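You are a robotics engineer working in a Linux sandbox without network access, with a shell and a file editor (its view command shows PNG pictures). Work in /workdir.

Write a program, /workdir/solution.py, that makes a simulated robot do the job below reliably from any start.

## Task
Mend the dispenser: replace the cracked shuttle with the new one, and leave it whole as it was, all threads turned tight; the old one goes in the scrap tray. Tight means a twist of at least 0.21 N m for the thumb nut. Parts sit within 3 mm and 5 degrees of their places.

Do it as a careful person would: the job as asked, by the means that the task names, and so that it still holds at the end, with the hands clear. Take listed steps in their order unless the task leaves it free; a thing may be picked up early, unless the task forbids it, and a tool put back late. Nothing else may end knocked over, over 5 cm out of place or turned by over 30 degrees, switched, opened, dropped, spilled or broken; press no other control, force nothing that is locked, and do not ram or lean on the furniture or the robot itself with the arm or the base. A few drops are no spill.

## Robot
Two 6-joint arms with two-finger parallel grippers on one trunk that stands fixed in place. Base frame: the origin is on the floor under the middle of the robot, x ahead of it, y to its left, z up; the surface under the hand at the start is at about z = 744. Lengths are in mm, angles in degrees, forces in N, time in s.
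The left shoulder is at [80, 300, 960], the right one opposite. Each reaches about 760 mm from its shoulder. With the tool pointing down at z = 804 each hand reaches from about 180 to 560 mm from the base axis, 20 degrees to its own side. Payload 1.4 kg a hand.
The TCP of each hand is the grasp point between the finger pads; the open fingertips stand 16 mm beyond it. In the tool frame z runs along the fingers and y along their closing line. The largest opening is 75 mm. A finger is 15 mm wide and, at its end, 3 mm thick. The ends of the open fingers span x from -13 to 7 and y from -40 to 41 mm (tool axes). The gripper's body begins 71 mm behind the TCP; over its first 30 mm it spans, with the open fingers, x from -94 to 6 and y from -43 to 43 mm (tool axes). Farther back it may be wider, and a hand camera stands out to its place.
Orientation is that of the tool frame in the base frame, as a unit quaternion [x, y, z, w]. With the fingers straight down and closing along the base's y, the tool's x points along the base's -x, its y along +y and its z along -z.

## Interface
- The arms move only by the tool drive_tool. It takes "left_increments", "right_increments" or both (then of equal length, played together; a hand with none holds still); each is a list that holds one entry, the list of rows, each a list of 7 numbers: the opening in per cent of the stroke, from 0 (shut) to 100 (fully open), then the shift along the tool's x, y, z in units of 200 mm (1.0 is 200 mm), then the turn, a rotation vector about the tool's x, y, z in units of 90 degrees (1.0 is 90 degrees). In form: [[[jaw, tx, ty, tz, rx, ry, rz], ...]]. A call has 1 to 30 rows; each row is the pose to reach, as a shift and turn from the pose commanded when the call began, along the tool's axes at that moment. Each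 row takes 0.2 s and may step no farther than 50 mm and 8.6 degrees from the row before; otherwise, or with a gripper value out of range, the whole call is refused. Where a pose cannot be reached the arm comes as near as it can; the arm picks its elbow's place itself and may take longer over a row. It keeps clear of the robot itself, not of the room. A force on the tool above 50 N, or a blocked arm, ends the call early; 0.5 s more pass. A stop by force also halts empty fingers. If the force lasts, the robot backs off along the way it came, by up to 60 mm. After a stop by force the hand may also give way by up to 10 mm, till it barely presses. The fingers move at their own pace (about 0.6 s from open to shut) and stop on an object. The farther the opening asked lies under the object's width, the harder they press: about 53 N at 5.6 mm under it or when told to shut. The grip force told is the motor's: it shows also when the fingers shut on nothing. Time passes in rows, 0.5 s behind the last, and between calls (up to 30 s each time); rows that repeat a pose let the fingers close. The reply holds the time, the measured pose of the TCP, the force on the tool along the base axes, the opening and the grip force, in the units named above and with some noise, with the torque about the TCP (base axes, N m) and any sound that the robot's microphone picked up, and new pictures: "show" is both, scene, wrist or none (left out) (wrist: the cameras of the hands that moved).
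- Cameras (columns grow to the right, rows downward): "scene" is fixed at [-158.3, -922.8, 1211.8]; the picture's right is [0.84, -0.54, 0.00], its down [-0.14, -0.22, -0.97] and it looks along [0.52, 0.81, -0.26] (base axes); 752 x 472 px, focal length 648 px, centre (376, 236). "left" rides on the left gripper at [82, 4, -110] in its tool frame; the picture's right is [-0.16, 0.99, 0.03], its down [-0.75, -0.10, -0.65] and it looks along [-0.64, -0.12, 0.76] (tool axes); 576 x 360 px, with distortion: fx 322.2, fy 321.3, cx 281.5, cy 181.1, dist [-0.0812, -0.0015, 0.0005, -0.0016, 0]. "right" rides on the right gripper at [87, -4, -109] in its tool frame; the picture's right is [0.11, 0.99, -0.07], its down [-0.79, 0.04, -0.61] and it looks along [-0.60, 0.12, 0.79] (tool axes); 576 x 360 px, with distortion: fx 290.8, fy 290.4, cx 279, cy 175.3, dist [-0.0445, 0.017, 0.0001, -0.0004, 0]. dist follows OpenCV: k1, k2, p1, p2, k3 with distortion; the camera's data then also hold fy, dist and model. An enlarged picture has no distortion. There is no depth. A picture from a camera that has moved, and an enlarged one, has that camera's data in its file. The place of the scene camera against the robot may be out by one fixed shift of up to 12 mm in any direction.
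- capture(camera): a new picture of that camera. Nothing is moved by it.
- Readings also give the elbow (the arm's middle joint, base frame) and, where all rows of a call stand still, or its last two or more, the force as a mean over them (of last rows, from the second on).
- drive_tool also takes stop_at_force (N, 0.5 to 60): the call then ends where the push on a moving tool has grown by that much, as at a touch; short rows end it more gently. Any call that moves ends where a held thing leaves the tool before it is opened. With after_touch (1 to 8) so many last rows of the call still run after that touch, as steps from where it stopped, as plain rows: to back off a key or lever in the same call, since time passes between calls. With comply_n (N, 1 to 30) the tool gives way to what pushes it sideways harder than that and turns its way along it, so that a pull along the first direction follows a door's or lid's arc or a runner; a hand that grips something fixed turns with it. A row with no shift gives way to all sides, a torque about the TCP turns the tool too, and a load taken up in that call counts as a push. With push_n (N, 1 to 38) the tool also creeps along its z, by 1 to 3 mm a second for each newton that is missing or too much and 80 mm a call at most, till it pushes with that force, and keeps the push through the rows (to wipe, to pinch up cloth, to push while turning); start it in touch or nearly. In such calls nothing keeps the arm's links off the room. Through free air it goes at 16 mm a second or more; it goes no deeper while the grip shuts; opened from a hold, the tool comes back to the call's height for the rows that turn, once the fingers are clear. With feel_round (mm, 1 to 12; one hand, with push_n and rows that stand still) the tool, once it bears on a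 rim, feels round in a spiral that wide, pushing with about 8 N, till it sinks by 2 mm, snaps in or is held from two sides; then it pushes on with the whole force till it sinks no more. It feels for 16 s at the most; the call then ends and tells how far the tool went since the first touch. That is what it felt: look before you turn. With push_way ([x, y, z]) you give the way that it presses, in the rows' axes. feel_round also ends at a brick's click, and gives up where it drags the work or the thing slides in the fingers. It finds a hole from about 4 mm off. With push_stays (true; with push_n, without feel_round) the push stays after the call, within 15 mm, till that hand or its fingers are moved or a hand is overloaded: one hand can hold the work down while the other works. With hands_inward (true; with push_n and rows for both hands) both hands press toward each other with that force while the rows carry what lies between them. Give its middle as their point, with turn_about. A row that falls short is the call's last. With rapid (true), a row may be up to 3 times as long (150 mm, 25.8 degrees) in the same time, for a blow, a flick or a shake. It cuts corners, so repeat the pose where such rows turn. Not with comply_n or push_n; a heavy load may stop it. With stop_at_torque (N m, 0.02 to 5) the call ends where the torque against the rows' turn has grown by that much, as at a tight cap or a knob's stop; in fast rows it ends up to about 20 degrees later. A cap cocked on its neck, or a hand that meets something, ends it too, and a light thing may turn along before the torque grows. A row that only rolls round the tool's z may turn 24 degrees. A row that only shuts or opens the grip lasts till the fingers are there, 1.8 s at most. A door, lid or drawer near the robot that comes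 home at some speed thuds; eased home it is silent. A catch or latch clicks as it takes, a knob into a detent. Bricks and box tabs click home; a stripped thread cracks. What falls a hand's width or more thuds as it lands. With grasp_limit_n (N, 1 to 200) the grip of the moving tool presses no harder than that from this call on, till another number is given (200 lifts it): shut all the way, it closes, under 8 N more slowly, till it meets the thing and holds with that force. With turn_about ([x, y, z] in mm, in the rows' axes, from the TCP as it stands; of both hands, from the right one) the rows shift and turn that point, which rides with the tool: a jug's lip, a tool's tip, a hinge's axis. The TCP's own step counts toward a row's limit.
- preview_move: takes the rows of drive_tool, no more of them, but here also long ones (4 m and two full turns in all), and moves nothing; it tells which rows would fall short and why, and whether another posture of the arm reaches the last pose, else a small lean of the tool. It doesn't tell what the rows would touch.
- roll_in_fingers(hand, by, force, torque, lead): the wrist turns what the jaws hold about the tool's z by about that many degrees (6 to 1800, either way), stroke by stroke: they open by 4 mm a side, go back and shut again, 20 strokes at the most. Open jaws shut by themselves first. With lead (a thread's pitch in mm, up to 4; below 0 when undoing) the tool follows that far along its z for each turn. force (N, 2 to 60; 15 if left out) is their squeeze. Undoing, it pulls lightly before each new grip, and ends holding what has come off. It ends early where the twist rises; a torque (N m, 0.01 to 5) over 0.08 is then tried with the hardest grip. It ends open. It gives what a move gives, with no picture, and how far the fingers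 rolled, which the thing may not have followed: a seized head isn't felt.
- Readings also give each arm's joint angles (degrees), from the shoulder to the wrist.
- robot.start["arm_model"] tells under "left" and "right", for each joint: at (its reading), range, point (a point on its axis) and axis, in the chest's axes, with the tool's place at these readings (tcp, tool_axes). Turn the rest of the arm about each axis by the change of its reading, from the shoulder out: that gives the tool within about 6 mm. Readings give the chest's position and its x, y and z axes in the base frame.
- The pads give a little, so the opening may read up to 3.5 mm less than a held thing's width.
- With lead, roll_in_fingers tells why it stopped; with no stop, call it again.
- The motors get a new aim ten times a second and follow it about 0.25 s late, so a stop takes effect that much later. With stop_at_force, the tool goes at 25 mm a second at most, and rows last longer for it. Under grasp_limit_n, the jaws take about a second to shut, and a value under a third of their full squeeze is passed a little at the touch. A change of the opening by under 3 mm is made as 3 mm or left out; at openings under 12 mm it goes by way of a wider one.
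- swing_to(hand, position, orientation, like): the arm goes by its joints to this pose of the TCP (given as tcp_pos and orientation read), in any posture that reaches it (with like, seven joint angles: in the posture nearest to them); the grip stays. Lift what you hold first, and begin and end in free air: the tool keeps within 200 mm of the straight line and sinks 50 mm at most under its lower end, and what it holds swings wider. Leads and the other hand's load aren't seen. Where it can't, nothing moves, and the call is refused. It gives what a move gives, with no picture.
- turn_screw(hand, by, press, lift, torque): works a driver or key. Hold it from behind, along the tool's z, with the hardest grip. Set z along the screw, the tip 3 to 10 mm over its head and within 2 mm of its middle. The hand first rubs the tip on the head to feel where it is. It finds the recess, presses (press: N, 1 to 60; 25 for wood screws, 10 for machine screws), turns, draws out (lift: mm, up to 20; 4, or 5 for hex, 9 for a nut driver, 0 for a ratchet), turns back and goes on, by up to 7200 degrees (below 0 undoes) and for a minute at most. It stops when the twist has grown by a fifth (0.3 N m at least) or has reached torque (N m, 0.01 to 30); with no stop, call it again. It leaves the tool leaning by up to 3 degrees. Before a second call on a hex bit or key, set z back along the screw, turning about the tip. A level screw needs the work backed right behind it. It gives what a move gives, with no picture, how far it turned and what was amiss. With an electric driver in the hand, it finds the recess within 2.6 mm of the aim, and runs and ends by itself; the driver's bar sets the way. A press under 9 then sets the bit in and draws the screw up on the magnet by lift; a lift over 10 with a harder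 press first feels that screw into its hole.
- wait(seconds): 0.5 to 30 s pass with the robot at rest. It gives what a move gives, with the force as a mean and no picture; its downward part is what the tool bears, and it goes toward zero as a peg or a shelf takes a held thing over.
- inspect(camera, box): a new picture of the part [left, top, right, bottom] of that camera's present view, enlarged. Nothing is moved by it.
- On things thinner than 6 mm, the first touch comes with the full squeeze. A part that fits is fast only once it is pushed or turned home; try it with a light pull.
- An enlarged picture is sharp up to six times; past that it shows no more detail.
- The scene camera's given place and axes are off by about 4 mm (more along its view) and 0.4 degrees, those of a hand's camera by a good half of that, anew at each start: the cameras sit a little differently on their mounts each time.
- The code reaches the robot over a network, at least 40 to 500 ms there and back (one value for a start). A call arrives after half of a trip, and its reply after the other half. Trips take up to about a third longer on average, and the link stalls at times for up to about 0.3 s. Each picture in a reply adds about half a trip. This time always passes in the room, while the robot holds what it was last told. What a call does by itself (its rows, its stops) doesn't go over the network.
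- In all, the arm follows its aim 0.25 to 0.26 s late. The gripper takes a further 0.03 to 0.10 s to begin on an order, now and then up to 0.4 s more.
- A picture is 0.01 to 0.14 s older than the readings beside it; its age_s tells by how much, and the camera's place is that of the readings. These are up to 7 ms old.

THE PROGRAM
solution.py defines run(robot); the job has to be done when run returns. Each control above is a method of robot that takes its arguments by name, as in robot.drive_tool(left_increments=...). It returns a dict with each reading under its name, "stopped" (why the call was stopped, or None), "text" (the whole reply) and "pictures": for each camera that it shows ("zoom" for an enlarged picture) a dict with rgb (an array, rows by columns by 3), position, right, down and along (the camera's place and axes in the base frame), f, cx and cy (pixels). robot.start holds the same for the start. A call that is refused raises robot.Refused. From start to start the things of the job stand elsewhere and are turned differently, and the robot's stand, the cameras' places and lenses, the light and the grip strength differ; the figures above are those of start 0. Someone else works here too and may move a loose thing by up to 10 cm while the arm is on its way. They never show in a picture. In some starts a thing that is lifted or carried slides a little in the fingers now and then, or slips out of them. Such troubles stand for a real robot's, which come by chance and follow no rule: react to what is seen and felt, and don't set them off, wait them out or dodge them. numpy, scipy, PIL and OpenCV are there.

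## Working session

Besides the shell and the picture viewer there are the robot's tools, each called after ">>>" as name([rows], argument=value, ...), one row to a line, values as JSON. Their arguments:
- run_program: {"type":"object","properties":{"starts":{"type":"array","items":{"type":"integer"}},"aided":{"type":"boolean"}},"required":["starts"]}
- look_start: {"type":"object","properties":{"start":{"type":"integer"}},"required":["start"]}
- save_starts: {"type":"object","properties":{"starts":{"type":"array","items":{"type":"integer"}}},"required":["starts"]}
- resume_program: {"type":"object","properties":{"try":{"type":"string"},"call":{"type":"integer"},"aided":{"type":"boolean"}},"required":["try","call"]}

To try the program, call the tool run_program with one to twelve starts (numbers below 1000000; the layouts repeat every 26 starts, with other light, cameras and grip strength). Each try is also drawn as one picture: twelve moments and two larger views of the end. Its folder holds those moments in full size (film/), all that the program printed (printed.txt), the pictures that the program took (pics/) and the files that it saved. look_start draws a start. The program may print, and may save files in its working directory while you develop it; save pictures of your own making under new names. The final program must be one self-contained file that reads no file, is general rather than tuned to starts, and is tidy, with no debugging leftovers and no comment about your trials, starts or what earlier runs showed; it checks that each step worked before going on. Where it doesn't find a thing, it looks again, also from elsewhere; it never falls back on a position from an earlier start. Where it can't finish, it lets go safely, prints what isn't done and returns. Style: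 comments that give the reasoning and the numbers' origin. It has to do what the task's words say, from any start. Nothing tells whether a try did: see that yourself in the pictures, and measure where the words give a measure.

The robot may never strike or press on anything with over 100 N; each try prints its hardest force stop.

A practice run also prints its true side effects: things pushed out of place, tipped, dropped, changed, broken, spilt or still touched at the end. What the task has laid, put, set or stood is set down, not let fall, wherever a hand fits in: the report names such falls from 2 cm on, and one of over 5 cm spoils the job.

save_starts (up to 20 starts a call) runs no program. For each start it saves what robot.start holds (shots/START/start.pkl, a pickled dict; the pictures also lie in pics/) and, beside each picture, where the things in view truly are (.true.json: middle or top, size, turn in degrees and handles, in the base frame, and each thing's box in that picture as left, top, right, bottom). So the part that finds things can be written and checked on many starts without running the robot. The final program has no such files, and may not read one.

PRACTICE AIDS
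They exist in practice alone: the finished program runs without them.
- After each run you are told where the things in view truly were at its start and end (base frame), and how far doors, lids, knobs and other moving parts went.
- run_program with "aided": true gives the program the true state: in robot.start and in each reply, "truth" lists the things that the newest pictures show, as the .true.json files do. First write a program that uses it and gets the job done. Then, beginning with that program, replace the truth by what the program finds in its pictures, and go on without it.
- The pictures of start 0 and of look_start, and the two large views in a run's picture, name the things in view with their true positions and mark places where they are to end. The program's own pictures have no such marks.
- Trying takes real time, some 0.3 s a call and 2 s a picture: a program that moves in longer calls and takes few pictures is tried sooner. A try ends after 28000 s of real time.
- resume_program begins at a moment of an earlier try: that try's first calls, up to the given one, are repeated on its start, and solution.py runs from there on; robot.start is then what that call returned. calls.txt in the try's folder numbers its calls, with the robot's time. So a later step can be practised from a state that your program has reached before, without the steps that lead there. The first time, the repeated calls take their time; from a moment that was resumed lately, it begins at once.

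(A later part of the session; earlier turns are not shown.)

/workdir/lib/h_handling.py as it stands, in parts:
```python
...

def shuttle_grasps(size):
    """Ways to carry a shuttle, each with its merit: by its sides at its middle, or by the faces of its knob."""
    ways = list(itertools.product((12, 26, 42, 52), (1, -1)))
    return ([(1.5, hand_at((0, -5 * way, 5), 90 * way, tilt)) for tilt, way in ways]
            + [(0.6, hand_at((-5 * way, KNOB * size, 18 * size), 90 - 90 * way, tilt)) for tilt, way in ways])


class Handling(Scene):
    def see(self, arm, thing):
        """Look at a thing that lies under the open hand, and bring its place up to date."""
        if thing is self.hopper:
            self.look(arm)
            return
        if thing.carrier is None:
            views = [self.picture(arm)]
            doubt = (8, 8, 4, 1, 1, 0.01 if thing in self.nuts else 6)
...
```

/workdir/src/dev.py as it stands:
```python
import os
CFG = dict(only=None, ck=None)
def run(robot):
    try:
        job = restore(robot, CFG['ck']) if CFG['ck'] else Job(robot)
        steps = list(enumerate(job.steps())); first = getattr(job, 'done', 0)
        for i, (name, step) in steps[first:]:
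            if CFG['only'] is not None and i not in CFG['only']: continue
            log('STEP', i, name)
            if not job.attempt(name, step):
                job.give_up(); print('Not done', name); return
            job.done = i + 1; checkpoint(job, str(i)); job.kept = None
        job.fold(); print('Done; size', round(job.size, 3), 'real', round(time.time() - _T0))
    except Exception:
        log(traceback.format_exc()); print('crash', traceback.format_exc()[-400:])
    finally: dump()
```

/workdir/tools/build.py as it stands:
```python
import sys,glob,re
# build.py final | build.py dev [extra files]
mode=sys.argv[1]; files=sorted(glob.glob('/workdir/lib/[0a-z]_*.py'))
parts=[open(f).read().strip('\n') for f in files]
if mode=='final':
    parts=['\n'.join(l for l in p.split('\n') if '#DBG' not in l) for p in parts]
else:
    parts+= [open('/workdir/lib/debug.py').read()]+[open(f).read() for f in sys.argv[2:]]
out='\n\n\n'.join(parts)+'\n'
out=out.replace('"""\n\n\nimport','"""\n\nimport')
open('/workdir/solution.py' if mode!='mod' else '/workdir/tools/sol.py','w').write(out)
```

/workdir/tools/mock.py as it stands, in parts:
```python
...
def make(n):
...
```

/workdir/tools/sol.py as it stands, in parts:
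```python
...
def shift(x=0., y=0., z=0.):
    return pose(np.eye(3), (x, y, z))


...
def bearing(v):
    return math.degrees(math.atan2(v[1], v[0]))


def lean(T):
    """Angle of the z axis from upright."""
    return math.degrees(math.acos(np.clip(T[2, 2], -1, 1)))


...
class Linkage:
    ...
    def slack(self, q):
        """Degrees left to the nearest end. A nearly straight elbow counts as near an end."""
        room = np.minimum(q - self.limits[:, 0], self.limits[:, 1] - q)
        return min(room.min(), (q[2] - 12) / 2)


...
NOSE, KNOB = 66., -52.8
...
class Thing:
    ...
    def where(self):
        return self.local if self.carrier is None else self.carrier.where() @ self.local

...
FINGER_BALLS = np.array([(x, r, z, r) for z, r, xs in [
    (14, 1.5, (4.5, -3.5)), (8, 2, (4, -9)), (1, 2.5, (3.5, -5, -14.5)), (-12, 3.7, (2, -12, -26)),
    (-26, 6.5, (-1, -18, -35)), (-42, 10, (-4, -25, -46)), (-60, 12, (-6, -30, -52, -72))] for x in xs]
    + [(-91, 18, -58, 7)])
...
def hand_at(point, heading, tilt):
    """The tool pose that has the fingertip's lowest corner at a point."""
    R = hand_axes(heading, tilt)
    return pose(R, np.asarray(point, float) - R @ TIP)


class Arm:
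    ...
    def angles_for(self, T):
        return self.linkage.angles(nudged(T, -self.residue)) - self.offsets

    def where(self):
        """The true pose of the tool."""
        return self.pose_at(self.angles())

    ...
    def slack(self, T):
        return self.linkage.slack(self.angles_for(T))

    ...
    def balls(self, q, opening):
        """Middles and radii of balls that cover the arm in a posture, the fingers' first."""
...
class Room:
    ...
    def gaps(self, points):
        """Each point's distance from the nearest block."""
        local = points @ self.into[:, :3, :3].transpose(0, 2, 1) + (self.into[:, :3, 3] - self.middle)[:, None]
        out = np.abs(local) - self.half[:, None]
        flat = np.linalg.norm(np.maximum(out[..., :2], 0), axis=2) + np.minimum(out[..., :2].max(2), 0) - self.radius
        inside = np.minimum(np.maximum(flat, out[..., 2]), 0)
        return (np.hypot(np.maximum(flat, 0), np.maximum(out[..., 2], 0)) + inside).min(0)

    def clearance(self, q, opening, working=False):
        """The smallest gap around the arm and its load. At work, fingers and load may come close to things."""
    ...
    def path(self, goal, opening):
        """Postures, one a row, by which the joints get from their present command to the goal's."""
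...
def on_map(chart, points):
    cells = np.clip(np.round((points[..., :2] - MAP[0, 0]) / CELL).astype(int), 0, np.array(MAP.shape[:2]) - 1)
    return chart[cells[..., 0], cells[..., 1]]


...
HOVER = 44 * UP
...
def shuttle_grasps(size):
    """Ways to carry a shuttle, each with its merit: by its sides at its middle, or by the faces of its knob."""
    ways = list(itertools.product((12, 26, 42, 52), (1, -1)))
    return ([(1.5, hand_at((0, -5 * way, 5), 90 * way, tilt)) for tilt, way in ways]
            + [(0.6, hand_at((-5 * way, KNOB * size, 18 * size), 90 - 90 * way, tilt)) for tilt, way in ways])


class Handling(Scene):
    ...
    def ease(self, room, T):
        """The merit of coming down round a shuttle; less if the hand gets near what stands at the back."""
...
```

View /workdir/shots/1/pics/000_scene.png

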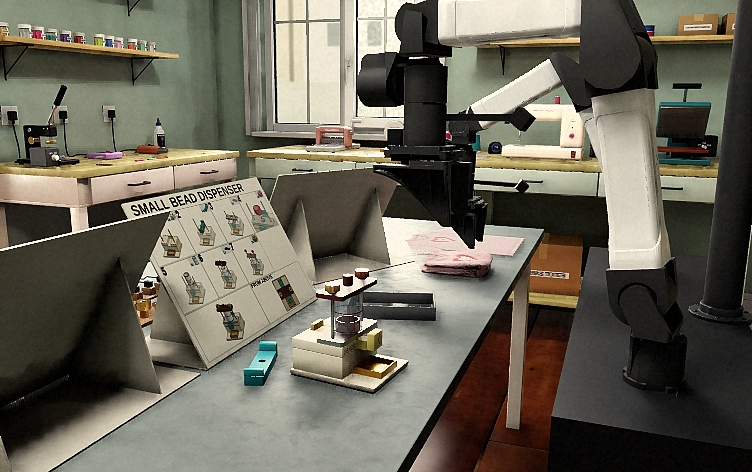

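```bash
cd /workdir && cat > /tmp/l1.py <<'EOF'
import sys; sys.path.insert(0,'/workdir/tools')
from mock import *
sol.log=lambda *a:None
for n in map(int,sys.argv[1:]):
    j=make(n); print(n,'base',j.base.where()[:3,3],bearing(j.base.where()[:3,0]),'new',j.new.where()[:3,3],bearing(j.new.where()[:3,0]),'tray',j.tray.where()[:3,3])
    for arm in j.arms:
        room=j.room(arm,j.new,alone=True)
        for m,g in shuttle_grasps(j.size):
            T=j.new.where()@g; q=arm.angles_for(T)
            if arm.slack(T)>-5: print(arm.side,m,round(180-lean(g)),g[:3,3],'slack',round(arm.slack(T)),round(arm.slack(shift(*HOVER)@T)),'clear',round(room.clearance(q,58,True)),round(room.clearance(arm.angles_for(shift(*HOVER)@T),58,True)),'ease',round(j.ease(room,T),2),q)
EOF
python3 /tmp/l1.py 1
```

```text
1 base [511. 146. 738.] -97.0 new [642.95 198.06 738.  ] 18.0 tray [ 542. -167.  738.]
left 1.5 42 [-0.   10.91 20.53] slack -1 -11 clear 13 33 ease -0.14 [-1.74 82.98  9.25 70.86 39.04 64.23]
left 1.5 52 [-0.   13.52 19.27] slack 8 7 clear 4 40 ease 0.19 [ 1.02 75.89 28.02 55.6  48.91 63.63]
left 0.6 42 [-10.91 -50.19  32.64] slack 15 14 clear -20 -12 ease -0.99 [-19.06  66.24  42.85  35.21 -23.78 -29.3 ]
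left 0.6 52 [-13.52 -50.19  31.38] slack 24 23 clear -31 -12 ease -1.56 [-20.91  61.27  59.2   14.65 -29.67 -26.43]
```

```bash
cd /workdir && cat > /tmp/l1.py <<'EOF'
import sys; sys.path.insert(0,'/workdir/tools')
from mock import *
sol.log=lambda *a:None
for n in map(int,sys.argv[1:]):
    j=make(n); print(n,'base',j.base.where()[:3,3],bearing(j.base.where()[:3,0]),'new',j.new.where()[:3,3],bearing(j.new.where()[:3,0]),'tray',j.tray.where()[:3,3])
    res=[]
    for arm in j.arms:
        room=j.room(arm,j.new,alone=True)
        for tilt,way,y in itertools.product((12,26,36,42,45,47,49,52),(1,-1),(-45,-25,0,25)):
            g=hand_at((0,y-5*way,5),90*way,tilt)
            T=j.new.where()@g; q=arm.angles_for(T)
            if arm.slack(T)>0:
                pts,rad=arm.balls(q,58); gp=room.gaps(pts)-rad; h=pts[:,2]-rad-j.table; nf=2*len(FINGER_BALLS)
                res.append((round(j.ease(room,T),2),arm.side,tilt,way,y,'slack',round(arm.slack(T)),round(arm.slack(shift(*HOVER)@T)),'fing',round(gp[:nf].min()),'body',round(gp[nf:].min()),int(gp[nf:].argmin()),'h',round(h[nf:].min()),int(h[nf:].argmin()),'back',round((on_map(j.back_room,pts)-rad).min())))
    for r in sorted(res,reverse=True)[:7]: print(*r)
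EOF
python3 /tmp/l1.py 1 9 12 18 22 11
```

```text
1 base [511. 146. 738.] -97.0 new [642.95 198.06 738.  ] 18.0 tray [ 542. -167.  738.]
0.3 left 49 -1 25 slack 8 7 fing 19 body 40 8 h 12 17 back 8
0.3 left 49 -1 0 slack 6 5 fing 9 body 39 8 h 12 17 back -5
0.3 left 47 -1 25 slack 7 5 fing 18 body 39 8 h 18 17 back 6
0.3 left 45 -1 25 slack 6 4 fing 17 body 38 8 h 23 17 back 3
0.25 left 47 -1 0 slack 5 3 fing 8 body 40 8 h 18 17 back -7
0.19 left 52 -1 25 slack 9 8 fing 19 body 42 8 h 4 17 back 10
0.19 left 52 -1 0 slack 8 7 fing 11 body 38 8 h 4 17 back 1
9 base [462. 260. 749.] -4.0 new [581.61  71.83 749.  ] -7.0 tray [425.  19. 749.]
0.3 right 49 1 -25 slack 8 7 fing 17 body 43 3 h 6 17 back 0
0.3 right 49 1 -45 slack 12 11 fing 20 body 44 3 h 6 17 back 4
0.3 right 47 1 -25 slack 6 4 fing 18 body 45 3 h 12 17 back 0
0.3 right 47 1 -45 slack 10 9 fing 20 body 46 3 h 12 17 back 0
0.3 right 45 1 -45 slack 8 6 fing 20 body 48 18 h 17 17 back 0
0.15 right 42 1 -45 slack 5 1 fing 20 body 50 18 h 26 17 back -2
-0.02 right 45 1 -25 slack 3 0 fing 18 body 47 3 h 17 17 back -2
12 base [410. 290. 734.] -101.0 new [355.24 112.09 734.  ] 133.0 tray [ 399. -139.  734.]
1.5 right 36 -1 25 slack 41 41 fing 93 body 31 18 h 44 17 back 151
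1.5 right 36 -1 0 slack 37 37 fing 70 body 33 18 h 44 17 back 138
1.5 right 36 -1 -25 slack 33 33 fing 48 body 35 18 h 44 17 back 121
1.5 right 36 -1 -45 slack 30 29 fing 33 body 37 18 h 44 17 back 108
1.5 right 26 -1 25 slack 34 33 fing 76 body 33 18 h 69 17 back 142
1.5 right 26 -1 0 slack 30 29 fing 55 body 35 18 h 69 17 back 125
1.5 right 26 -1 -25 slack 25 24 fing 37 body 39 18 h 69 17 back 108
18 base [530. 226. 743.] -165.0 new [569.32  73.95 743.  ] 130.0 tray [516. -92. 743.]
1.09 left 36 -1 25 slack 13 11 fing 44 body 26 17 h 46 17 back 62
0.88 left 36 -1 0 slack 11 9 fing 47 body 22 17 h 46 17 back 50
0.86 left 42 -1 25 slack 15 14 fing 37 body 17 17 h 31 17 back 71
0.73 right 36 -1 25 slack 18 16 fing 44 body 15 17 h 46 17 back 62
0.73 left 45 -1 25 slack 16 15 fing 33 body 15 17 h 23 17 back 75
0.7 left 47 -1 25 slack 17 15 fing 30 body 14 17 h 17 17 back 79
0.69 right 36 -1 0 slack 9 7 fing 47 body 14 17 h 46 17 back 50
22 base [517. 138. 746.] -101.0 new [550.8  -20.72 746.  ] -136.0 tray [ 515. -157.  746.]
0.36 left 36 1 0 slack 22 21 fing 21 body 7 17 h 51 17 back 76
0.35 left 26 1 -25 slack 17 16 fing 16 body 17 17 h 75 17 back 81
0.27 left 42 1 0 slack 27 27 fing 16 body 5 28 h 36 17 back 85
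0.08 left 45 1 0 slack 30 29 fing 14 body 2 28 h 28 17 back 90
-0.02 left 42 1 -25 slack 32 31 fing 2 body 0 28 h 36 17 back 103
-0.06 left 47 1 0 slack 31 30 fing 13 body -1 28 h 23 17 back 92
-0.16 left 52 1 25 slack 30 29 fing 24 body -3 17 h 9 17 back 83
11 base [518. 180. 744.] -110.0 new [568.86  -2.86 744.  ] 33.0 tray [ 491. -174.  744.]
-0.04 left 36 -1 -45 slack 3 0 fing 57 body -1 17 h 44 17 back 12
-0.2 left 42 -1 -45 slack 13 12 fing 60 body -4 17 h 28 17 back 20
-0.25 left 45 -1 -45 slack 17 16 fing 61 body -5 17 h 20 17 back 22
-0.29 left 47 -1 -45 slack 19 18 fing 62 body -6 17 h 15 17 back 25
-0.31 left 49 -1 -45 slack 20 20 fing 60 body -6 17 h 9 17 back 27
-0.34 left 52 -1 -45 slack 23 22 fing 58 body -7 17 h 1 17 back 29
-0.47 left 26 -1 25 slack 13 11 fing 19 body -9 17 h 69 17 back 39
```

```bash
cd /workdir && python3 - <<'EOF'
p='lib/h_handling.py'; s=open(p).read()
a=s.index('def shuttle_grasps'); b=s.index('class Handling')
s=s[:a]+'''def shuttle_grasps(size):
    """Ways to carry a shuttle, each with its merit: by its sides, best at its middle, or by the faces of its knob."""
    return ([(1.5 - abs(y) / 50, hand_at((0, y - 5 * way, 5), 90 * way, tilt))
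             for y, tilt, way in itertools.product((0, -25, 25), (12, 26, 37, 47), (1, -1))]
            + [(0.6, hand_at((-5 * way, KNOB * size, 18 * size), 90 - 90 * way, tilt))
               for tilt, way in itertools.product((12, 26, 42, 52), (1, -1))])


'''+s[b:]
open(p,'w').write(s)
EOF
python3 tools/build.py mod && (python3 tools/mock.py 0 1 2 3 4 5 6 7 8 9 10 11 12 > /tmp/m1 & python3 tools/mock.py 13 14 15 16 17 18 19 20 21 22 23 24 25 > /tmp/m2; wait; cat /tmp/m1 /tmp/m2)
```

```text
0 ok sim 576s calls 221 pics 56 cpu 10 slack 2 Nl25/160 Nl33/130 X1.47l-1 P0.83r48 X1.47l-1 P0.62l26r P0.95r45
1 ok sim 604s calls 236 pics 62 cpu 28 slack 5 Nl25/160 Nl25/150 X1.22r1 P0.50l48r P0.77r37 X1.22r1 P0.23l47r P0.74l12r P0.96l45
2 ok sim 554s calls 215 pics 54 cpu 18 slack 2 Nl33/130 Nl25/150 X1.15r1 P0.55l48r P0.77r37 X1.15r1 P0.93l45
3 ok sim 539s calls 206 pics 53 cpu 4 slack 5 Nl25/160 Nl33/130 X1.20l-1 P0.72r45 X1.20l-1 P1.00r45
4 ok sim 576s calls 215 pics 56 cpu 10 slack 5 Nl25/160 Nl25/160 X0.74r1 P0.56l42 X0.74r1 P0.63r12r P0.79l42
5 ok sim 552s calls 213 pics 56 cpu 17 slack 5 Nl25/160 Nl25/160 X1.16r1 P0.45l48r P0.77r37 X1.16r1 P0.75l45
6 ok sim 572s calls 222 pics 56 cpu 11 slack 6 Nl25/150 Nl41/110 X1.21l-1 P1.00r48 X1.21l-1 P0.75l12r P0.97r45
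7 ok sim 559s calls 213 pics 53 cpu 5 slack 4 Nl25/140 Nl33/120 X1.22r1 P0.89l48 X1.22r1 P0.93l45
8 ok sim 565s calls 215 pics 56 cpu 11 slack 6 Nl25/160 Nl25/160 X0.99l-1 P0.84r48 X0.99l-1 P0.68l42r P0.86r42
9 ok sim 521s calls 201 pics 53 cpu 11 slack 6 Nl25/160 Nl25/160 X0.76l-1 P1.00r48 X0.76l-1 P0.40r48
10 ok sim 626s calls 246 pics 62 cpu 29 slack 4 Nl25/130 Nl33/140 X1.30r1 P0.48l48r P0.77r37 X1.30r1 P0.62r26r P0.80r12r P0.83l42
11 ok sim 592s calls 222 pics 56 cpu 12 slack 4 Nl25/140 Nl25/150 X1.36r1 P0.67l45 X1.36r1 P0.35r42r P0.99l45
12 ok sim 538s calls 210 pics 56 cpu 12 slack 5 Nl25/160 Nl25/160 X0.33r1 P0.87l42 X0.33r1 P0.41l12r P0.52l42
13 ok sim 613s calls 237 pics 59 cpu 16 slack 2 Nl25/160 Nl33/120 X1.41l-1 P0.97r48 X1.41l-1 P0.44r37r P0.77l12r P0.72r42
14 ok sim 585s calls 220 pics 56 cpu 12 slack 2 Nl25/160 Nl25/160 X0.81r1 P0.58l42 X0.81r1 P0.64r12r P0.82l42
15 ok sim 509s calls 197 pics 53 cpu 4 slack 8 Nl25/160 Nl25/160 X0.60l-1 P0.87r45 X0.60l-1 P0.71r45
16 ok sim 575s calls 220 pics 56 cpu 10 slack 6 Nl25/160 Nl33/130 X1.27l-1 P1.00r48 X1.27l-1 P0.78l26r P1.00r45
17 ok sim 585s calls 218 pics 56 cpu 20 slack 5 Nl25/160 Nl25/160 X0.82r1 P0.51l42r P0.70r37 X0.82r1 P0.83l42
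18 ok sim 581s calls 230 pics 59 cpu 16 slack 5 Nl33/130 Nl25/160 X1.17r1 P0.88l48 X1.17r1 P0.48l37r P0.71l12r P0.93l45
19 ok sim 545s calls 206 pics 53 cpu 7 slack 3 Nl25/150 Nl33/120 X1.26l-1 P0.98r48 X1.26l-1 P0.95r45
20 ok sim 572s calls 220 pics 56 cpu 15 slack 6 Nl25/140 Nl33/120 X0.99l-1 P0.98r48 X0.99l-1 P0.64r12r P0.82r45
21 ok sim 573s calls 217 pics 56 cpu 11 slack 3 Nl25/160 Nl25/150 X1.45l-1 P0.55r48 X1.45l-1 P0.65l26r P0.92r45
22 ok sim 551s calls 215 pics 56 cpu 10 slack 3 Nl25/150 Nl25/140 X1.02r1 P0.74l45 X1.02r1 P0.43l37r P0.78l42
23 ok sim 539s calls 209 pics 56 cpu 13 slack 6 Nl25/160 Nl25/160 X0.71r1 P1.00l42 X0.71r1 P0.61l12r P0.77l42
24 ok sim 564s calls 218 pics 56 cpu 13 slack 2 Nl33/130 Nl25/160 X1.30r1 P0.81l48 X1.30r1 P0.79r12r P0.98l45
25 ok sim 580s calls 226 pics 59 cpu 26 slack 4 Nl25/160 Nl25/160 X1.31r1 P0.53l48r P0.77r37 X1.31r1 P0.62l37r P0.79l42
```

```bash
cd /workdir && cat /tmp/cfg.py && python3 tools/build.py dev src/dev.py /tmp/cfg.py && df -h . | tail -1 && du -sh runs/018_start0
```

```text
CFG['only']=None
/dev/vda        252G  3.3G   78G   5% /
103M	runs/018_start0
```

>>> run_program(starts=[105,106,107,108,109,110,112,113,114,115,116,117], aided=true)

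```text
start 105: the program ran to its end; ended at 1016 s after 429 calls; force stops 0; side effects: none; picture: runs/020_start105/film.png
truly, at the start (base frame, mm): dispenser base middle [506.0, 147.0, 816.0], turned -97.0 degrees; shuttle middle [642.0, 201.0, 752.0], turned 18.0 degrees; guide plate middle [511.0, 146.0, 805.0], turned -97.0 degrees; pink hopper cone middle [511.0, 146.0, 814.0], turned -97.0 degrees; hopper tube middle [511.0, 146.0, 842.0], turned -97.0 degrees; top plate middle [511.0, 146.0, 885.0], turned -97.0 degrees; thumb nut middle [517.0, 194.0, 890.0], turned -97.0 degrees; thumb nut middle [506.0, 99.0, 890.0], turned -97.0 degrees; cracked shuttle middle [514.0, 146.0, 800.0], turned -97.0 degrees; scrap tray top [542.0, -167.0, 742.0], turned -73.0 degrees; scrap tray middle [542.0, -167.0, 753.0], turned -73.0 degrees; folded pink t-shirt middle [499.0, -558.0, 768.0], turned -89.0 degrees; folded pink t-shirt middle [503.0, -565.0, 748.0], turned -91.0 degrees
truly, at the end (base frame, mm): dispenser base middle [503.0, 147.0, 816.0], turned -95.0 degrees; shuttle middle [509.0, 147.0, 800.0], turned -95.0 degrees; guide plate middle [508.0, 146.0, 805.0], turned -95.0 degrees; pink hopper cone middle [509.0, 146.0, 814.0], turned -96.0 degrees; hopper tube middle [508.0, 146.0, 842.0], turned -96.0 degrees; top plate middle [508.0, 146.0, 885.0], turned -96.0 degrees; thumb nut middle [513.0, 194.0, 890.0], turned 109.0 degrees; thumb nut middle [504.0, 99.0, 890.0], turned 113.0 degrees; cracked shuttle middle [533.0, -174.0, 756.0], turned -97.0 degrees; scrap tray top [542.0, -167.0, 742.0], turned -73.0 degrees; folded pink t-shirt middle [499.0, -558.0, 768.0], turned -89.0 degrees; folded pink t-shirt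 middle [503.0, -565.0, 748.0], turned -91.0 degrees
Done; size 0.948 real 1834

start 106: the program ran to its end; ended at 958 s after 438 calls; force stops 0; side effects: none; picture: runs/020_start106/film.png
truly, at the start (base frame, mm): dispenser base middle [535.0, 145.0, 823.0], turned -127.0 degrees; shuttle middle [527.0, -105.0, 761.0], turned -94.0 degrees; guide plate middle [539.0, 142.0, 812.0], turned -127.0 degrees; hopper tube middle [539.0, 142.0, 848.0], turned -127.0 degrees; top plate middle [539.0, 142.0, 890.0], turned -127.0 degrees; thumb nut middle [567.0, 179.0, 895.0], turned -127.0 degrees; thumb nut middle [511.0, 106.0, 895.0], turned -127.0 degrees; cracked shuttle middle [541.0, 141.0, 807.0], turned -127.0 degrees; scrap tray top [512.0, -236.0, 751.0], turned -87.0 degrees; scrap tray middle [512.0, -236.0, 762.0], turned -87.0 degrees; spinner leaflet middle [779.0, 358.0, 870.0], turned 91.0 degrees; dispenser leaflet middle [776.0, -73.0, 870.0], turned -81.0 degrees; kit leaflet middle [773.0, -516.0, 870.0], turned 110.0 degrees
truly, at the end (base frame, mm): dispenser base middle [534.0, 145.0, 823.0], turned -127.0 degrees; shuttle middle [539.0, 142.0, 807.0], turned -128.0 degrees; guide plate middle [538.0, 143.0, 812.0], turned -128.0 degrees; hopper tube middle [538.0, 143.0, 848.0], turned -130.0 degrees; top plate middle [538.0, 142.0, 890.0], turned -127.0 degrees; thumb nut middle [566.0, 179.0, 895.0], turned 72.0 degrees; thumb nut middle [510.0, 105.0, 895.0], turned -86.0 degrees; cracked shuttle middle [497.0, -238.0, 765.0], turned -87.0 degrees; scrap tray top [512.0, -236.0, 751.0], turned -87.0 degrees; scrap tray middle [512.0, -236.0, 762.0], turned -87.0 degrees; folded pink t-shirt middle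 [473.0, -671.0, 777.0], turned -88.0 degrees
Trouble in putting back the first nut: the fingers have missed the thumb nut.
Done; size 0.932 real 1919

start 107: the program ran to its end; ended at 866 s after 392 calls; force stops 0; side effects: none; picture: runs/020_start107/film.png
truly, at the start (base frame, mm): dispenser base middle [532.0, 180.0, 813.0], turned -73.0 degrees; shuttle middle [535.0, -27.0, 746.0], turned -84.0 degrees; guide plate middle [537.0, 182.0, 801.0], turned -73.0 degrees; pink hopper cone middle [537.0, 182.0, 811.0], turned -73.0 degrees; hopper tube middle [537.0, 182.0, 840.0], turned -73.0 degrees; top plate middle [537.0, 182.0, 885.0], turned -73.0 degrees; thumb nut middle [522.0, 230.0, 891.0], turned -73.0 degrees; thumb nut middle [552.0, 134.0, 891.0], turned -73.0 degrees; cracked shuttle middle [540.0, 183.0, 796.0], turned -73.0 degrees; scrap tray top [537.0, -222.0, 735.0], turned -76.0 degrees; scrap tray middle [537.0, -222.0, 746.0], turned -76.0 degrees; folded pink t-shirt middle [544.0, -633.0, 761.0], turned -84.0 degrees; folded pink t-shirt middle [548.0, -640.0, 741.0], turned -87.0 degrees
truly, at the end (base frame, mm): dispenser base middle [529.0, 180.0, 813.0], turned -74.0 degrees; guide plate middle [535.0, 182.0, 801.0], turned -74.0 degrees; pink hopper cone middle [534.0, 182.0, 811.0], turned -73.0 degrees; hopper tube middle [533.0, 182.0, 840.0], turned -73.0 degrees; top plate middle [534.0, 182.0, 885.0], turned -74.0 degrees; thumb nut middle [520.0, 229.0, 891.0], turned -166.0 degrees; thumb nut middle [548.0, 134.0, 891.0], turned -92.0 degrees; cracked shuttle middle [533.0, -213.0, 750.0], turned -76.0 degrees; scrap tray top [537.0, -222.0, 735.0], turned -76.0 degrees; scrap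 tray middle [537.0, -222.0, 746.0], turned -76.0 degrees
Done; size 0.999 real 1451

start 108: the program ran to its end; ended at 652 s after 290 calls; force stops 0; side effects: none; picture: runs/020_start108/film.png
truly, at the start (base frame, mm): dispenser base middle [465.0, 187.0, 820.0], turned -77.0 degrees; shuttle middle [391.0, -6.0, 751.0], turned 35.0 degrees; guide plate middle [471.0, 188.0, 809.0], turned -77.0 degrees; pink hopper cone middle [471.0, 188.0, 818.0], turned -77.0 degrees; hopper tube middle [471.0, 188.0, 849.0], turned -77.0 degrees; top plate middle [471.0, 188.0, 896.0], turned -77.0 degrees; thumb nut middle [459.0, 239.0, 901.0], turned -77.0 degrees; thumb nut middle [483.0, 138.0, 901.0], turned -77.0 degrees; cracked shuttle middle [474.0, 189.0, 803.0], turned -77.0 degrees; scrap tray top [478.0, -242.0, 739.0], turned -105.0 degrees; scrap tray middle [478.0, -242.0, 749.0], turned -105.0 degrees; folded pink t-shirt middle [393.0, -677.0, 765.0], turned -94.0 degrees; dispenser leaflet middle [764.0, -125.0, 874.0], turned -95.0 degrees; folded pink t-shirt middle [397.0, -685.0, 745.0], turned -96.0 degrees; spinner leaflet middle [805.0, 314.0, 874.0], turned 85.0 degrees
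truly, at the end (base frame, mm): dispenser base middle [464.0, 185.0, 820.0], turned -76.0 degrees; shuttle middle [551.0, 1.0, 751.0], turned -76.0 degrees; guide plate middle [470.0, 187.0, 809.0], turned -76.0 degrees; pink hopper cone middle [470.0, 187.0, 818.0], turned -77.0 degrees; hopper tube middle [470.0, 187.0, 849.0], turned -77.0 degrees; top plate middle [470.0, 187.0, 896.0], turned -76.0 degrees; thumb nut middle [465.0, 216.0, 901.0], turned 42.0 degrees; thumb nut middle [677.0, 179.0, 743.0], turned -53.0 degrees; cracked shuttle middle [468.0, -229.0, 766.0], turned -104.0 degrees; scrap tray top [478.0, -242.0, 739.0], turned -105.0 degrees; scrap tray middle [478.0, -242.0, 749.0], turned -105.0 degrees; folded pink t-shirt middle [393.0, -677.0, 765.0], turned -94.0 degrees; folded pink t-shirt middle [397.0, -685.0, 745.0], turned -96.0 degrees
Trouble in fitting the new shuttle: the right arm stopped: it fell short.
Trouble in fitting the new shuttle: the right arm stopped: it fell short.
Trouble in fitting the new shuttle: the right arm stopped: it fell short.
Trouble in fitting the new shuttle: the right arm stopped: it fell short.
Trouble in fitting the new shuttle: the right arm stopped: it fell short.
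Not done fitting the new shuttle

start 109: the program ran to its end; ended at 912 s after 431 calls; force stops 0; side effects: none; picture: runs/020_start109/film.png
truly, at the start (base frame, mm): dispenser base middle [486.0, 252.0, 826.0], turned -143.0 degrees; shuttle middle [437.0, -6.0, 764.0], turned 146.0 degrees; guide plate middle [489.0, 248.0, 815.0], turned -143.0 degrees; pink hopper cone middle [489.0, 248.0, 824.0], turned -143.0 degrees; hopper tube middle [489.0, 248.0, 852.0], turned -143.0 degrees; top plate middle [489.0, 248.0, 894.0], turned -143.0 degrees; thumb nut middle [526.0, 276.0, 899.0], turned -143.0 degrees; thumb nut middle [451.0, 220.0, 899.0], turned -143.0 degrees; cracked shuttle middle [490.0, 245.0, 810.0], turned -143.0 degrees; scrap tray middle [540.0, -163.0, 765.0], turned -73.0 degrees; folded pink t-shirt middle [534.0, -556.0, 780.0], turned -83.0 degrees; folded pink t-shirt middle [539.0, -563.0, 760.0], turned -85.0 degrees; spinner leaflet middle [744.0, 496.0, 883.0], turned 96.0 degrees
truly, at the end (base frame, mm): dispenser base middle [484.0, 257.0, 826.0], turned -146.0 degrees; shuttle middle [488.0, 250.0, 810.0], turned -147.0 degrees; guide plate middle [486.0, 252.0, 815.0], turned -147.0 degrees; pink hopper cone middle [486.0, 252.0, 824.0], turned -146.0 degrees; hopper tube middle [486.0, 252.0, 852.0], turned -146.0 degrees; top plate middle [486.0, 253.0, 893.0], turned -146.0 degrees; thumb nut middle [525.0, 278.0, 899.0], turned -103.0 degrees; thumb nut middle [448.0, 227.0, 899.0], turned -62.0 degrees; cracked shuttle middle [551.0, -160.0, 768.0], turned -61.0 degrees; scrap tray top [540.0, -163.0, 754.0], turned -73.0 degrees; folded pink t-shirt middle [534.0, -556.0,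 780.0], turned -83.0 degrees; folded pink t-shirt middle [539.0, -563.0, 760.0], turned -85.0 degrees; scrap tray middle [540.0, -163.0, 765.0], turned -73.0 degrees
Trouble in scrapping the cracked shuttle: the hand can't get into the scrap tray.
Done; size 0.927 real 1556

start 110: the program ran to its end; ended at 548 s after 244 calls; force stops 0; side effects: mend nut on the floor; picture: runs/020_start110/film.png
truly, at the start (base frame, mm): dispenser base middle [536.0, 95.0, 812.0], turned -64.0 degrees; shuttle middle [355.0, 50.0, 748.0], turned -162.0 degrees; guide plate middle [541.0, 97.0, 801.0], turned -64.0 degrees; pink hopper cone middle [541.0, 97.0, 810.0], turned -64.0 degrees; hopper tube middle [541.0, 97.0, 839.0], turned -64.0 degrees; top plate middle [541.0, 97.0, 882.0], turned -64.0 degrees; thumb nut middle [519.0, 140.0, 887.0], turned -64.0 degrees; thumb nut middle [562.0, 54.0, 887.0], turned -64.0 degrees; cracked shuttle middle [543.0, 98.0, 796.0], turned -64.0 degrees; scrap tray top [476.0, -212.0, 737.0], turned -99.0 degrees; scrap tray middle [476.0, -212.0, 748.0], turned -99.0 degrees
truly, at the end (base frame, mm): dispenser base middle [531.0, 94.0, 812.0], turned -65.0 degrees; shuttle middle [535.0, 96.0, 796.0], turned -64.0 degrees; guide plate middle [536.0, 97.0, 801.0], turned -65.0 degrees; pink hopper cone middle [536.0, 97.0, 810.0], turned -65.0 degrees; hopper tube middle [536.0, 97.0, 839.0], turned -65.0 degrees; top plate middle [535.0, 96.0, 882.0], turned -65.0 degrees; thumb nut middle [546.0, 75.0, 887.0], turned 121.0 degrees; cracked shuttle middle [471.0, -204.0, 751.0], turned -97.0 degrees; scrap tray top [476.0, -212.0, 737.0], turned -99.0 degrees; scrap tray middle [476.0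, -212.0, 748.0], turned -99.0 degrees; folded pink t-shirt middle [486.0, -633.0, 763.0], turned -84.0 degrees; folded pink t-shirt middle [491.0, -640.0, 743.0], turned -87.0 degrees
Trouble in putting back the first nut: the left arm stopped: stopped in row 1 (left hand): the held thing left the tool; the commanded pose is now the measured one.
Trouble in putting back the first nut: the left arm can't reach [780. 161. 926.].
Trouble in putting back the first nut: the left arm can't reach [780. 161. 926.].
Trouble in putting back the first nut: the left arm can't reach [780. 161. 926.].
Trouble in putting back the first nut: the left arm can't reach [780. 161. 926.].
Not done putting back the first nut

start 112: the program ran to its end; ended at 164 s after 75 calls; force stops 0; side effects: none; picture: runs/020_start112/film.png
truly, at the start (base frame, mm): dispenser base middle [453.0, 181.0, 827.0], turned -63.0 degrees; shuttle middle [396.0, 0.0, 757.0], turned -149.0 degrees; guide plate middle [458.0, 184.0, 815.0], turned -63.0 degrees; pink hopper cone middle [458.0, 184.0, 825.0], turned -63.0 degrees; hopper tube middle [458.0, 184.0, 856.0], turned -63.0 degrees; top plate middle [458.0, 184.0, 903.0], turned -63.0 degrees; thumb nut middle [434.0, 231.0, 909.0], turned -63.0 degrees; thumb nut middle [482.0, 138.0, 909.0], turned -63.0 degrees; cracked shuttle middle [461.0, 186.0, 809.0], turned -63.0 degrees; scrap tray top [406.0, -152.0, 745.0], turned -108.0 degrees; scrap tray middle [406.0, -152.0, 756.0], turned -108.0 degrees; folded pink t-shirt middle [319.0, -586.0, 771.0], turned -94.0 degrees; kit leaflet middle [616.0, -521.0, 877.0], turned 70.0 degrees; folded pink t-shirt middle [322.0, -593.0, 751.0], turned -97.0 degrees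; spinner leaflet middle [736.0, 403.0, 877.0], turned 85.0 degrees; dispenser leaflet middle [692.0, -35.0, 877.0], turned -95.0 degrees
truly, at the end (base frame, mm): dispenser base middle [453.0, 182.0, 827.0], turned -62.0 degrees; shuttle middle [396.0, 0.0, 757.0], turned -149.0 degrees; guide plate middle [458.0, 184.0, 815.0], turned -62.0 degrees; pink hopper cone middle [458.0, 184.0, 825.0], turned -62.0 degrees; hopper tube middle [458.0, 184.0, 856.0], turned -62.0 degrees; top plate middle [458.0, 184.0, 903.0], turned -62.0 degrees; thumb nut middle [139.0, 132.0, 54.0], turned -172.0 degrees; thumb nut middle [482.0, 138.0, 909.0], turned -62.0 degrees; cracked shuttle middle [460.0, 186.0, 809.0], turned -62.0 degrees; scrap tray top [406.0, -152.0, 745.0], turned -108.0 degrees; folded pink t-shirt middle [319.0, -586.0, 771.0], turned -94.0 degrees; folded pink t-shirt middle [322.0, -593.0, 751.0], turned -97.0 degrees; scrap tray middle [406.0, -152.0, 756.0], turned -108.0 degrees
Trouble in taking off the first nut: the left arm stopped: stopped in row 6 (left hand): the held thing left the tool; the commanded pose is now the measured one.
Trouble in taking off the first nut: the left arm can't reach [806. 105. 795.].
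Trouble in taking off the first nut: the left arm can't reach [806. 105. 795.].
Trouble in taking off the first nut: the left arm can't reach [806. 105. 795.].
Trouble in taking off the first nut: the left arm can't reach [806. 105. 795.].
Not done taking off the first nut

start 113: the program ran to its end; ended at 929 s after 392 calls; force stops 0; side effects: none; picture: runs/020_start113/film.png
truly, at the start (base frame, mm): dispenser base middle [461.0, 255.0, 830.0], turned -4.0 degrees; shuttle middle [582.0, 75.0, 764.0], turned -7.0 degrees; guide plate middle [462.0, 260.0, 819.0], turned -4.0 degrees; pink hopper cone middle [462.0, 260.0, 828.0], turned -4.0 degrees; hopper tube middle [462.0, 260.0, 857.0], turned -4.0 degrees; top plate middle [462.0, 260.0, 901.0], turned -4.0 degrees; thumb nut middle [413.0, 264.0, 906.0], turned -4.0 degrees; thumb nut middle [510.0, 256.0, 906.0], turned -4.0 degrees; cracked shuttle middle [462.0, 263.0, 813.0], turned -4.0 degrees; scrap tray top [425.0, 19.0, 753.0], turned -104.0 degrees; folded pink t-shirt middle [469.0, -579.0, 779.0], turned -88.0 degrees; folded pink t-shirt middle [473.0, -587.0, 759.0], turned -90.0 degrees; scrap tray middle [425.0, 19.0, 763.0], turned -104.0 degrees
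truly, at the end (base frame, mm): dispenser base middle [461.0, 255.0, 830.0], turned -5.0 degrees; shuttle middle [461.0, 263.0, 813.0], turned -4.0 degrees; guide plate middle [461.0, 260.0, 819.0], turned -5.0 degrees; pink hopper cone middle [461.0, 260.0, 828.0], turned -5.0 degrees; hopper tube middle [460.0, 260.0, 857.0], turned -5.0 degrees; top plate middle [460.0, 260.0, 901.0], turned -5.0 degrees; thumb nut middle [412.0, 264.0, 906.0], turned 0.0 degrees; thumb nut middle [510.0, 256.0, 906.0], turned -27.0 degrees; cracked shuttle middle [420.0, 16.0, 768.0], turned -103.0 degrees; scrap tray top [425.0, 19.0, 753.0], turned -104.0 degrees; folded pink t-shirt middle [469.0, -579.0, 779.0], turned -88.0 degrees; folded pink t-shirt middle [473.0, -587.0, 759.0], turned -90.0 degrees
Done; size 0.977 real 1603

start 114: the program ran to its end; ended at 1044 s after 441 calls; force stops 0; side effects: none; picture: runs/020_start114/film.png
truly, at the start (base frame, mm): dispenser base middle [503.0, 87.0, 830.0], turned -113.0 degrees; shuttle middle [544.0, -119.0, 763.0], turned 125.0 degrees; guide plate middle [508.0, 85.0, 819.0], turned -113.0 degrees; pink hopper cone middle [508.0, 85.0, 828.0], turned -113.0 degrees; hopper tube middle [508.0, 85.0, 858.0], turned -113.0 degrees; top plate middle [508.0, 85.0, 903.0], turned -113.0 degrees; thumb nut middle [528.0, 131.0, 908.0], turned -113.0 degrees; thumb nut middle [489.0, 39.0, 908.0], turned -113.0 degrees; cracked shuttle middle [511.0, 84.0, 813.0], turned -113.0 degrees; scrap tray top [569.0, -261.0, 752.0], turned -97.0 degrees; scrap tray middle [569.0, -261.0, 764.0], turned -97.0 degrees; folded pink t-shirt middle [533.0, -680.0, 778.0], turned -86.0 degrees; spinner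 leaflet middle [808.0, 357.0, 887.0], turned 93.0 degrees; folded pink t-shirt middle [538.0, -688.0, 758.0], turned -89.0 degrees
truly, at the end (base frame, mm): dispenser base middle [490.0, 79.0, 830.0], turned -110.0 degrees; shuttle middle [496.0, 77.0, 813.0], turned -110.0 degrees; guide plate middle [495.0, 76.0, 819.0], turned -110.0 degrees; pink hopper cone middle [495.0, 77.0, 828.0], turned -108.0 degrees; hopper tube middle [495.0, 77.0, 858.0], turned -111.0 degrees; top plate middle [494.0, 77.0, 903.0], turned -111.0 degrees; thumb nut middle [512.0, 124.0, 908.0], turned 173.0 degrees; thumb nut middle [477.0, 30.0, 908.0], turned 136.0 degrees; cracked shuttle middle [568.0, -275.0, 767.0], turned -98.0 degrees; scrap tray top [569.0, -261.0, 752.0], turned -97.0 degrees; scrap tray middle [569.0, -261.0, 764.0], turned -97.0 degrees
Trouble in fitting the new shuttle: the new shuttle isn't home.
Trouble in putting back the first nut: the left hand does not get to its aim.
Done; size 0.996 real 1928

start 115: the program ran to its end; ended at 986 s after 472 calls; force stops 0; side effects: none; picture: runs/020_start115/film.png
truly, at the start (base frame, mm): dispenser base middle [513.0, 182.0, 830.0], turned -110.0 degrees; shuttle middle [567.0, 0.0, 760.0], turned 33.0 degrees; guide plate middle [518.0, 180.0, 818.0], turned -110.0 degrees; pink hopper cone middle [518.0, 180.0, 828.0], turned -110.0 degrees; hopper tube middle [518.0, 180.0, 859.0], turned -110.0 degrees; top plate middle [518.0, 180.0, 906.0], turned -110.0 degrees; thumb nut middle [536.0, 230.0, 912.0], turned -110.0 degrees; thumb nut middle [501.0, 131.0, 912.0], turned -110.0 degrees; cracked shuttle middle [521.0, 179.0, 812.0], turned -110.0 degrees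; scrap tray top [491.0, -174.0, 748.0], turned -93.0 degrees; scrap tray middle [491.0, -174.0, 759.0], turned -93.0 degrees; folded pink t-shirt middle [411.0, -600.0, 774.0], turned -94.0 degrees; folded pink t-shirt middle [414.0, -608.0, 754.0], turned -97.0 degrees; kit leaflet middle [778.0, -495.0, 867.0], turned 84.0 degrees; dispenser leaflet middle [764.0, -45.0, 867.0], turned -89.0 degrees
truly, at the end (base frame, mm): dispenser base middle [512.0, 182.0, 830.0], turned -110.0 degrees; shuttle middle [520.0, 179.0, 812.0], turned -110.0 degrees; guide plate middle [518.0, 179.0, 818.0], turned -110.0 degrees; pink hopper cone middle [518.0, 180.0, 828.0], turned -109.0 degrees; hopper tube middle [518.0, 181.0, 859.0], turned -109.0 degrees; top plate middle [517.0, 180.0, 906.0], turned -109.0 degrees; thumb nut middle [535.0, 230.0, 912.0], turned -96.0 degrees; thumb nut middle [500.0, 131.0, 912.0], turned -17.0 degrees; cracked shuttle middle [494.0, -167.0, 764.0], turned -94.0 degrees; scrap tray top [491.0, -174.0, 748.0], turned -93.0 degrees; folded pink t-shirt middle [411.0, -600.0, 774.0], turned -94.0 degrees; folded pink t-shirt middle [414.0, -608.0, 754.0], turned -97.0 degrees; scrap tray middle [491.0, -174.0, 759.0], turned -93.0 degrees
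Trouble in fitting the new shuttle: the hopper doesn't rise as it should.
Done; size 1.05 real 2090

start 116: the program ran to its end; ended at 249 s after 106 calls; force stops 0; side effects: none; picture: runs/020_start116/film.png
truly, at the start (base frame, mm): dispenser base middle [405.0, 291.0, 811.0], turned -101.0 degrees; shuttle middle [353.0, 110.0, 748.0], turned 133.0 degrees; guide plate middle [410.0, 290.0, 800.0], turned -101.0 degrees; pink hopper cone middle [410.0, 290.0, 809.0], turned -101.0 degrees; hopper tube middle [410.0, 290.0, 837.0], turned -101.0 degrees; top plate middle [410.0, 290.0, 880.0], turned -101.0 degrees; thumb nut middle [420.0, 336.0, 885.0], turned -101.0 degrees; thumb nut middle [401.0, 244.0, 885.0], turned -101.0 degrees; cracked shuttle middle [413.0, 289.0, 795.0], turned -101.0 degrees; scrap tray top [399.0, -139.0, 738.0], turned -106.0 degrees; scrap tray middle [399.0, -139.0, 750.0], turned -106.0 degrees; folded pink t-shirt middle [331.0, -562.0, 764.0], turned -91.0 degrees; folded pink t-shirt middle [335.0, -569.0, 744.0], turned -94.0 degrees; kit leaflet middle [657.0, -464.0, 872.0], turned 94.0 degrees; dispenser leaflet middle [676.0, 8.0, 872.0], turned -92.0 degrees
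truly, at the end (base frame, mm): dispenser base middle [397.0, 288.0, 811.0], turned -100.0 degrees; shuttle middle [353.0, 110.0, 748.0], turned 133.0 degrees; guide plate middle [402.0, 287.0, 800.0], turned -100.0 degrees; pink hopper cone middle [403.0, 286.0, 809.0], turned -100.0 degrees; hopper tube middle [403.0, 286.0, 837.0], turned -100.0 degrees; top plate middle [403.0, 286.0, 880.0], turned -100.0 degrees; thumb nut middle [406.0, 311.0, 885.0], turned 156.0 degrees; thumb nut middle [397.0, 263.0, 885.0], turned 24.0 degrees; cracked shuttle middle [405.0, 286.0, 795.0], turned -100.0 degrees; scrap tray top [399.0, -139.0, 738.0], turned -106.0 degrees; folded pink t-shirt middle [331.0, -562.0, 764.0], turned -91.0 degrees; folded pink t-shirt middle [335.0, -569.0, 744.0], turned -94.0 degrees; scrap tray middle [399.0, -139.0, 750.0], turned -106.0 degrees
Trouble in scrapping the cracked shuttle: the two hands can't both get at the dispenser as it stands.
Trouble in scrapping the cracked shuttle: the two hands can't both get at the dispenser as it stands.
Trouble in scrapping the cracked shuttle: the two hands can't both get at the dispenser as it stands.
Trouble in scrapping the cracked shuttle: the two hands can't both get at the dispenser as it stands.
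Trouble in scrapping the cracked shuttle: the two hands can't both get at the dispenser as it stands.
Not done scrapping the cracked shuttle

start 117: the program ran to its end; ended at 979 s after 484 calls; force stops 0; side effects: none; picture: runs/020_start117/film.png
truly, at the start (base frame, mm): dispenser base middle [465.0, 57.0, 833.0], turned -35.0 degrees; shuttle middle [626.0, -78.0, 765.0], turned 130.0 degrees; guide plate middle [468.0, 61.0, 821.0], turned -35.0 degrees; pink hopper cone middle [468.0, 61.0, 831.0], turned -35.0 degrees; hopper tube middle [468.0, 61.0, 861.0], turned -35.0 degrees; top plate middle [468.0, 61.0, 906.0], turned -35.0 degrees; thumb nut middle [426.0, 90.0, 912.0], turned -35.0 degrees; thumb nut middle [509.0, 33.0, 912.0], turned -35.0 degrees; cracked shuttle middle [469.0, 64.0, 816.0], turned -35.0 degrees; scrap tray top [712.0, -135.0, 754.0], turned -41.0 degrees; spinner leaflet middle [532.0, 503.0, 888.0], turned 130.0 degrees; scrap tray middle [712.0, -135.0, 764.0], turned -41.0 degrees; dispenser leaflet middle [812.0, 163.0, 888.0], turned -50.0 degrees
truly, at the end (base frame, mm): dispenser base middle [465.0, 57.0, 833.0], turned -34.0 degrees; shuttle middle [468.0, 63.0, 816.0], turned -35.0 degrees; guide plate middle [468.0, 62.0, 821.0], turned -34.0 degrees; pink hopper cone middle [467.0, 62.0, 831.0], turned -34.0 degrees; hopper tube middle [467.0, 62.0, 861.0], turned -34.0 degrees; top plate middle [468.0, 62.0, 906.0], turned -35.0 degrees; thumb nut middle [426.0, 90.0, 912.0], turned 36.0 degrees; thumb nut middle [510.0, 33.0, 912.0], turned -135.0 degrees; cracked shuttle middle [718.0, -134.0, 769.0], turned -53.0 degrees; scrap tray top [712.0, -135.0, 754.0], turned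 -41.0 degrees; spinner leaflet middle [532.0, 503.0, 888.0], turned 130.0 degrees
Done; size 1.013 real 1799
```

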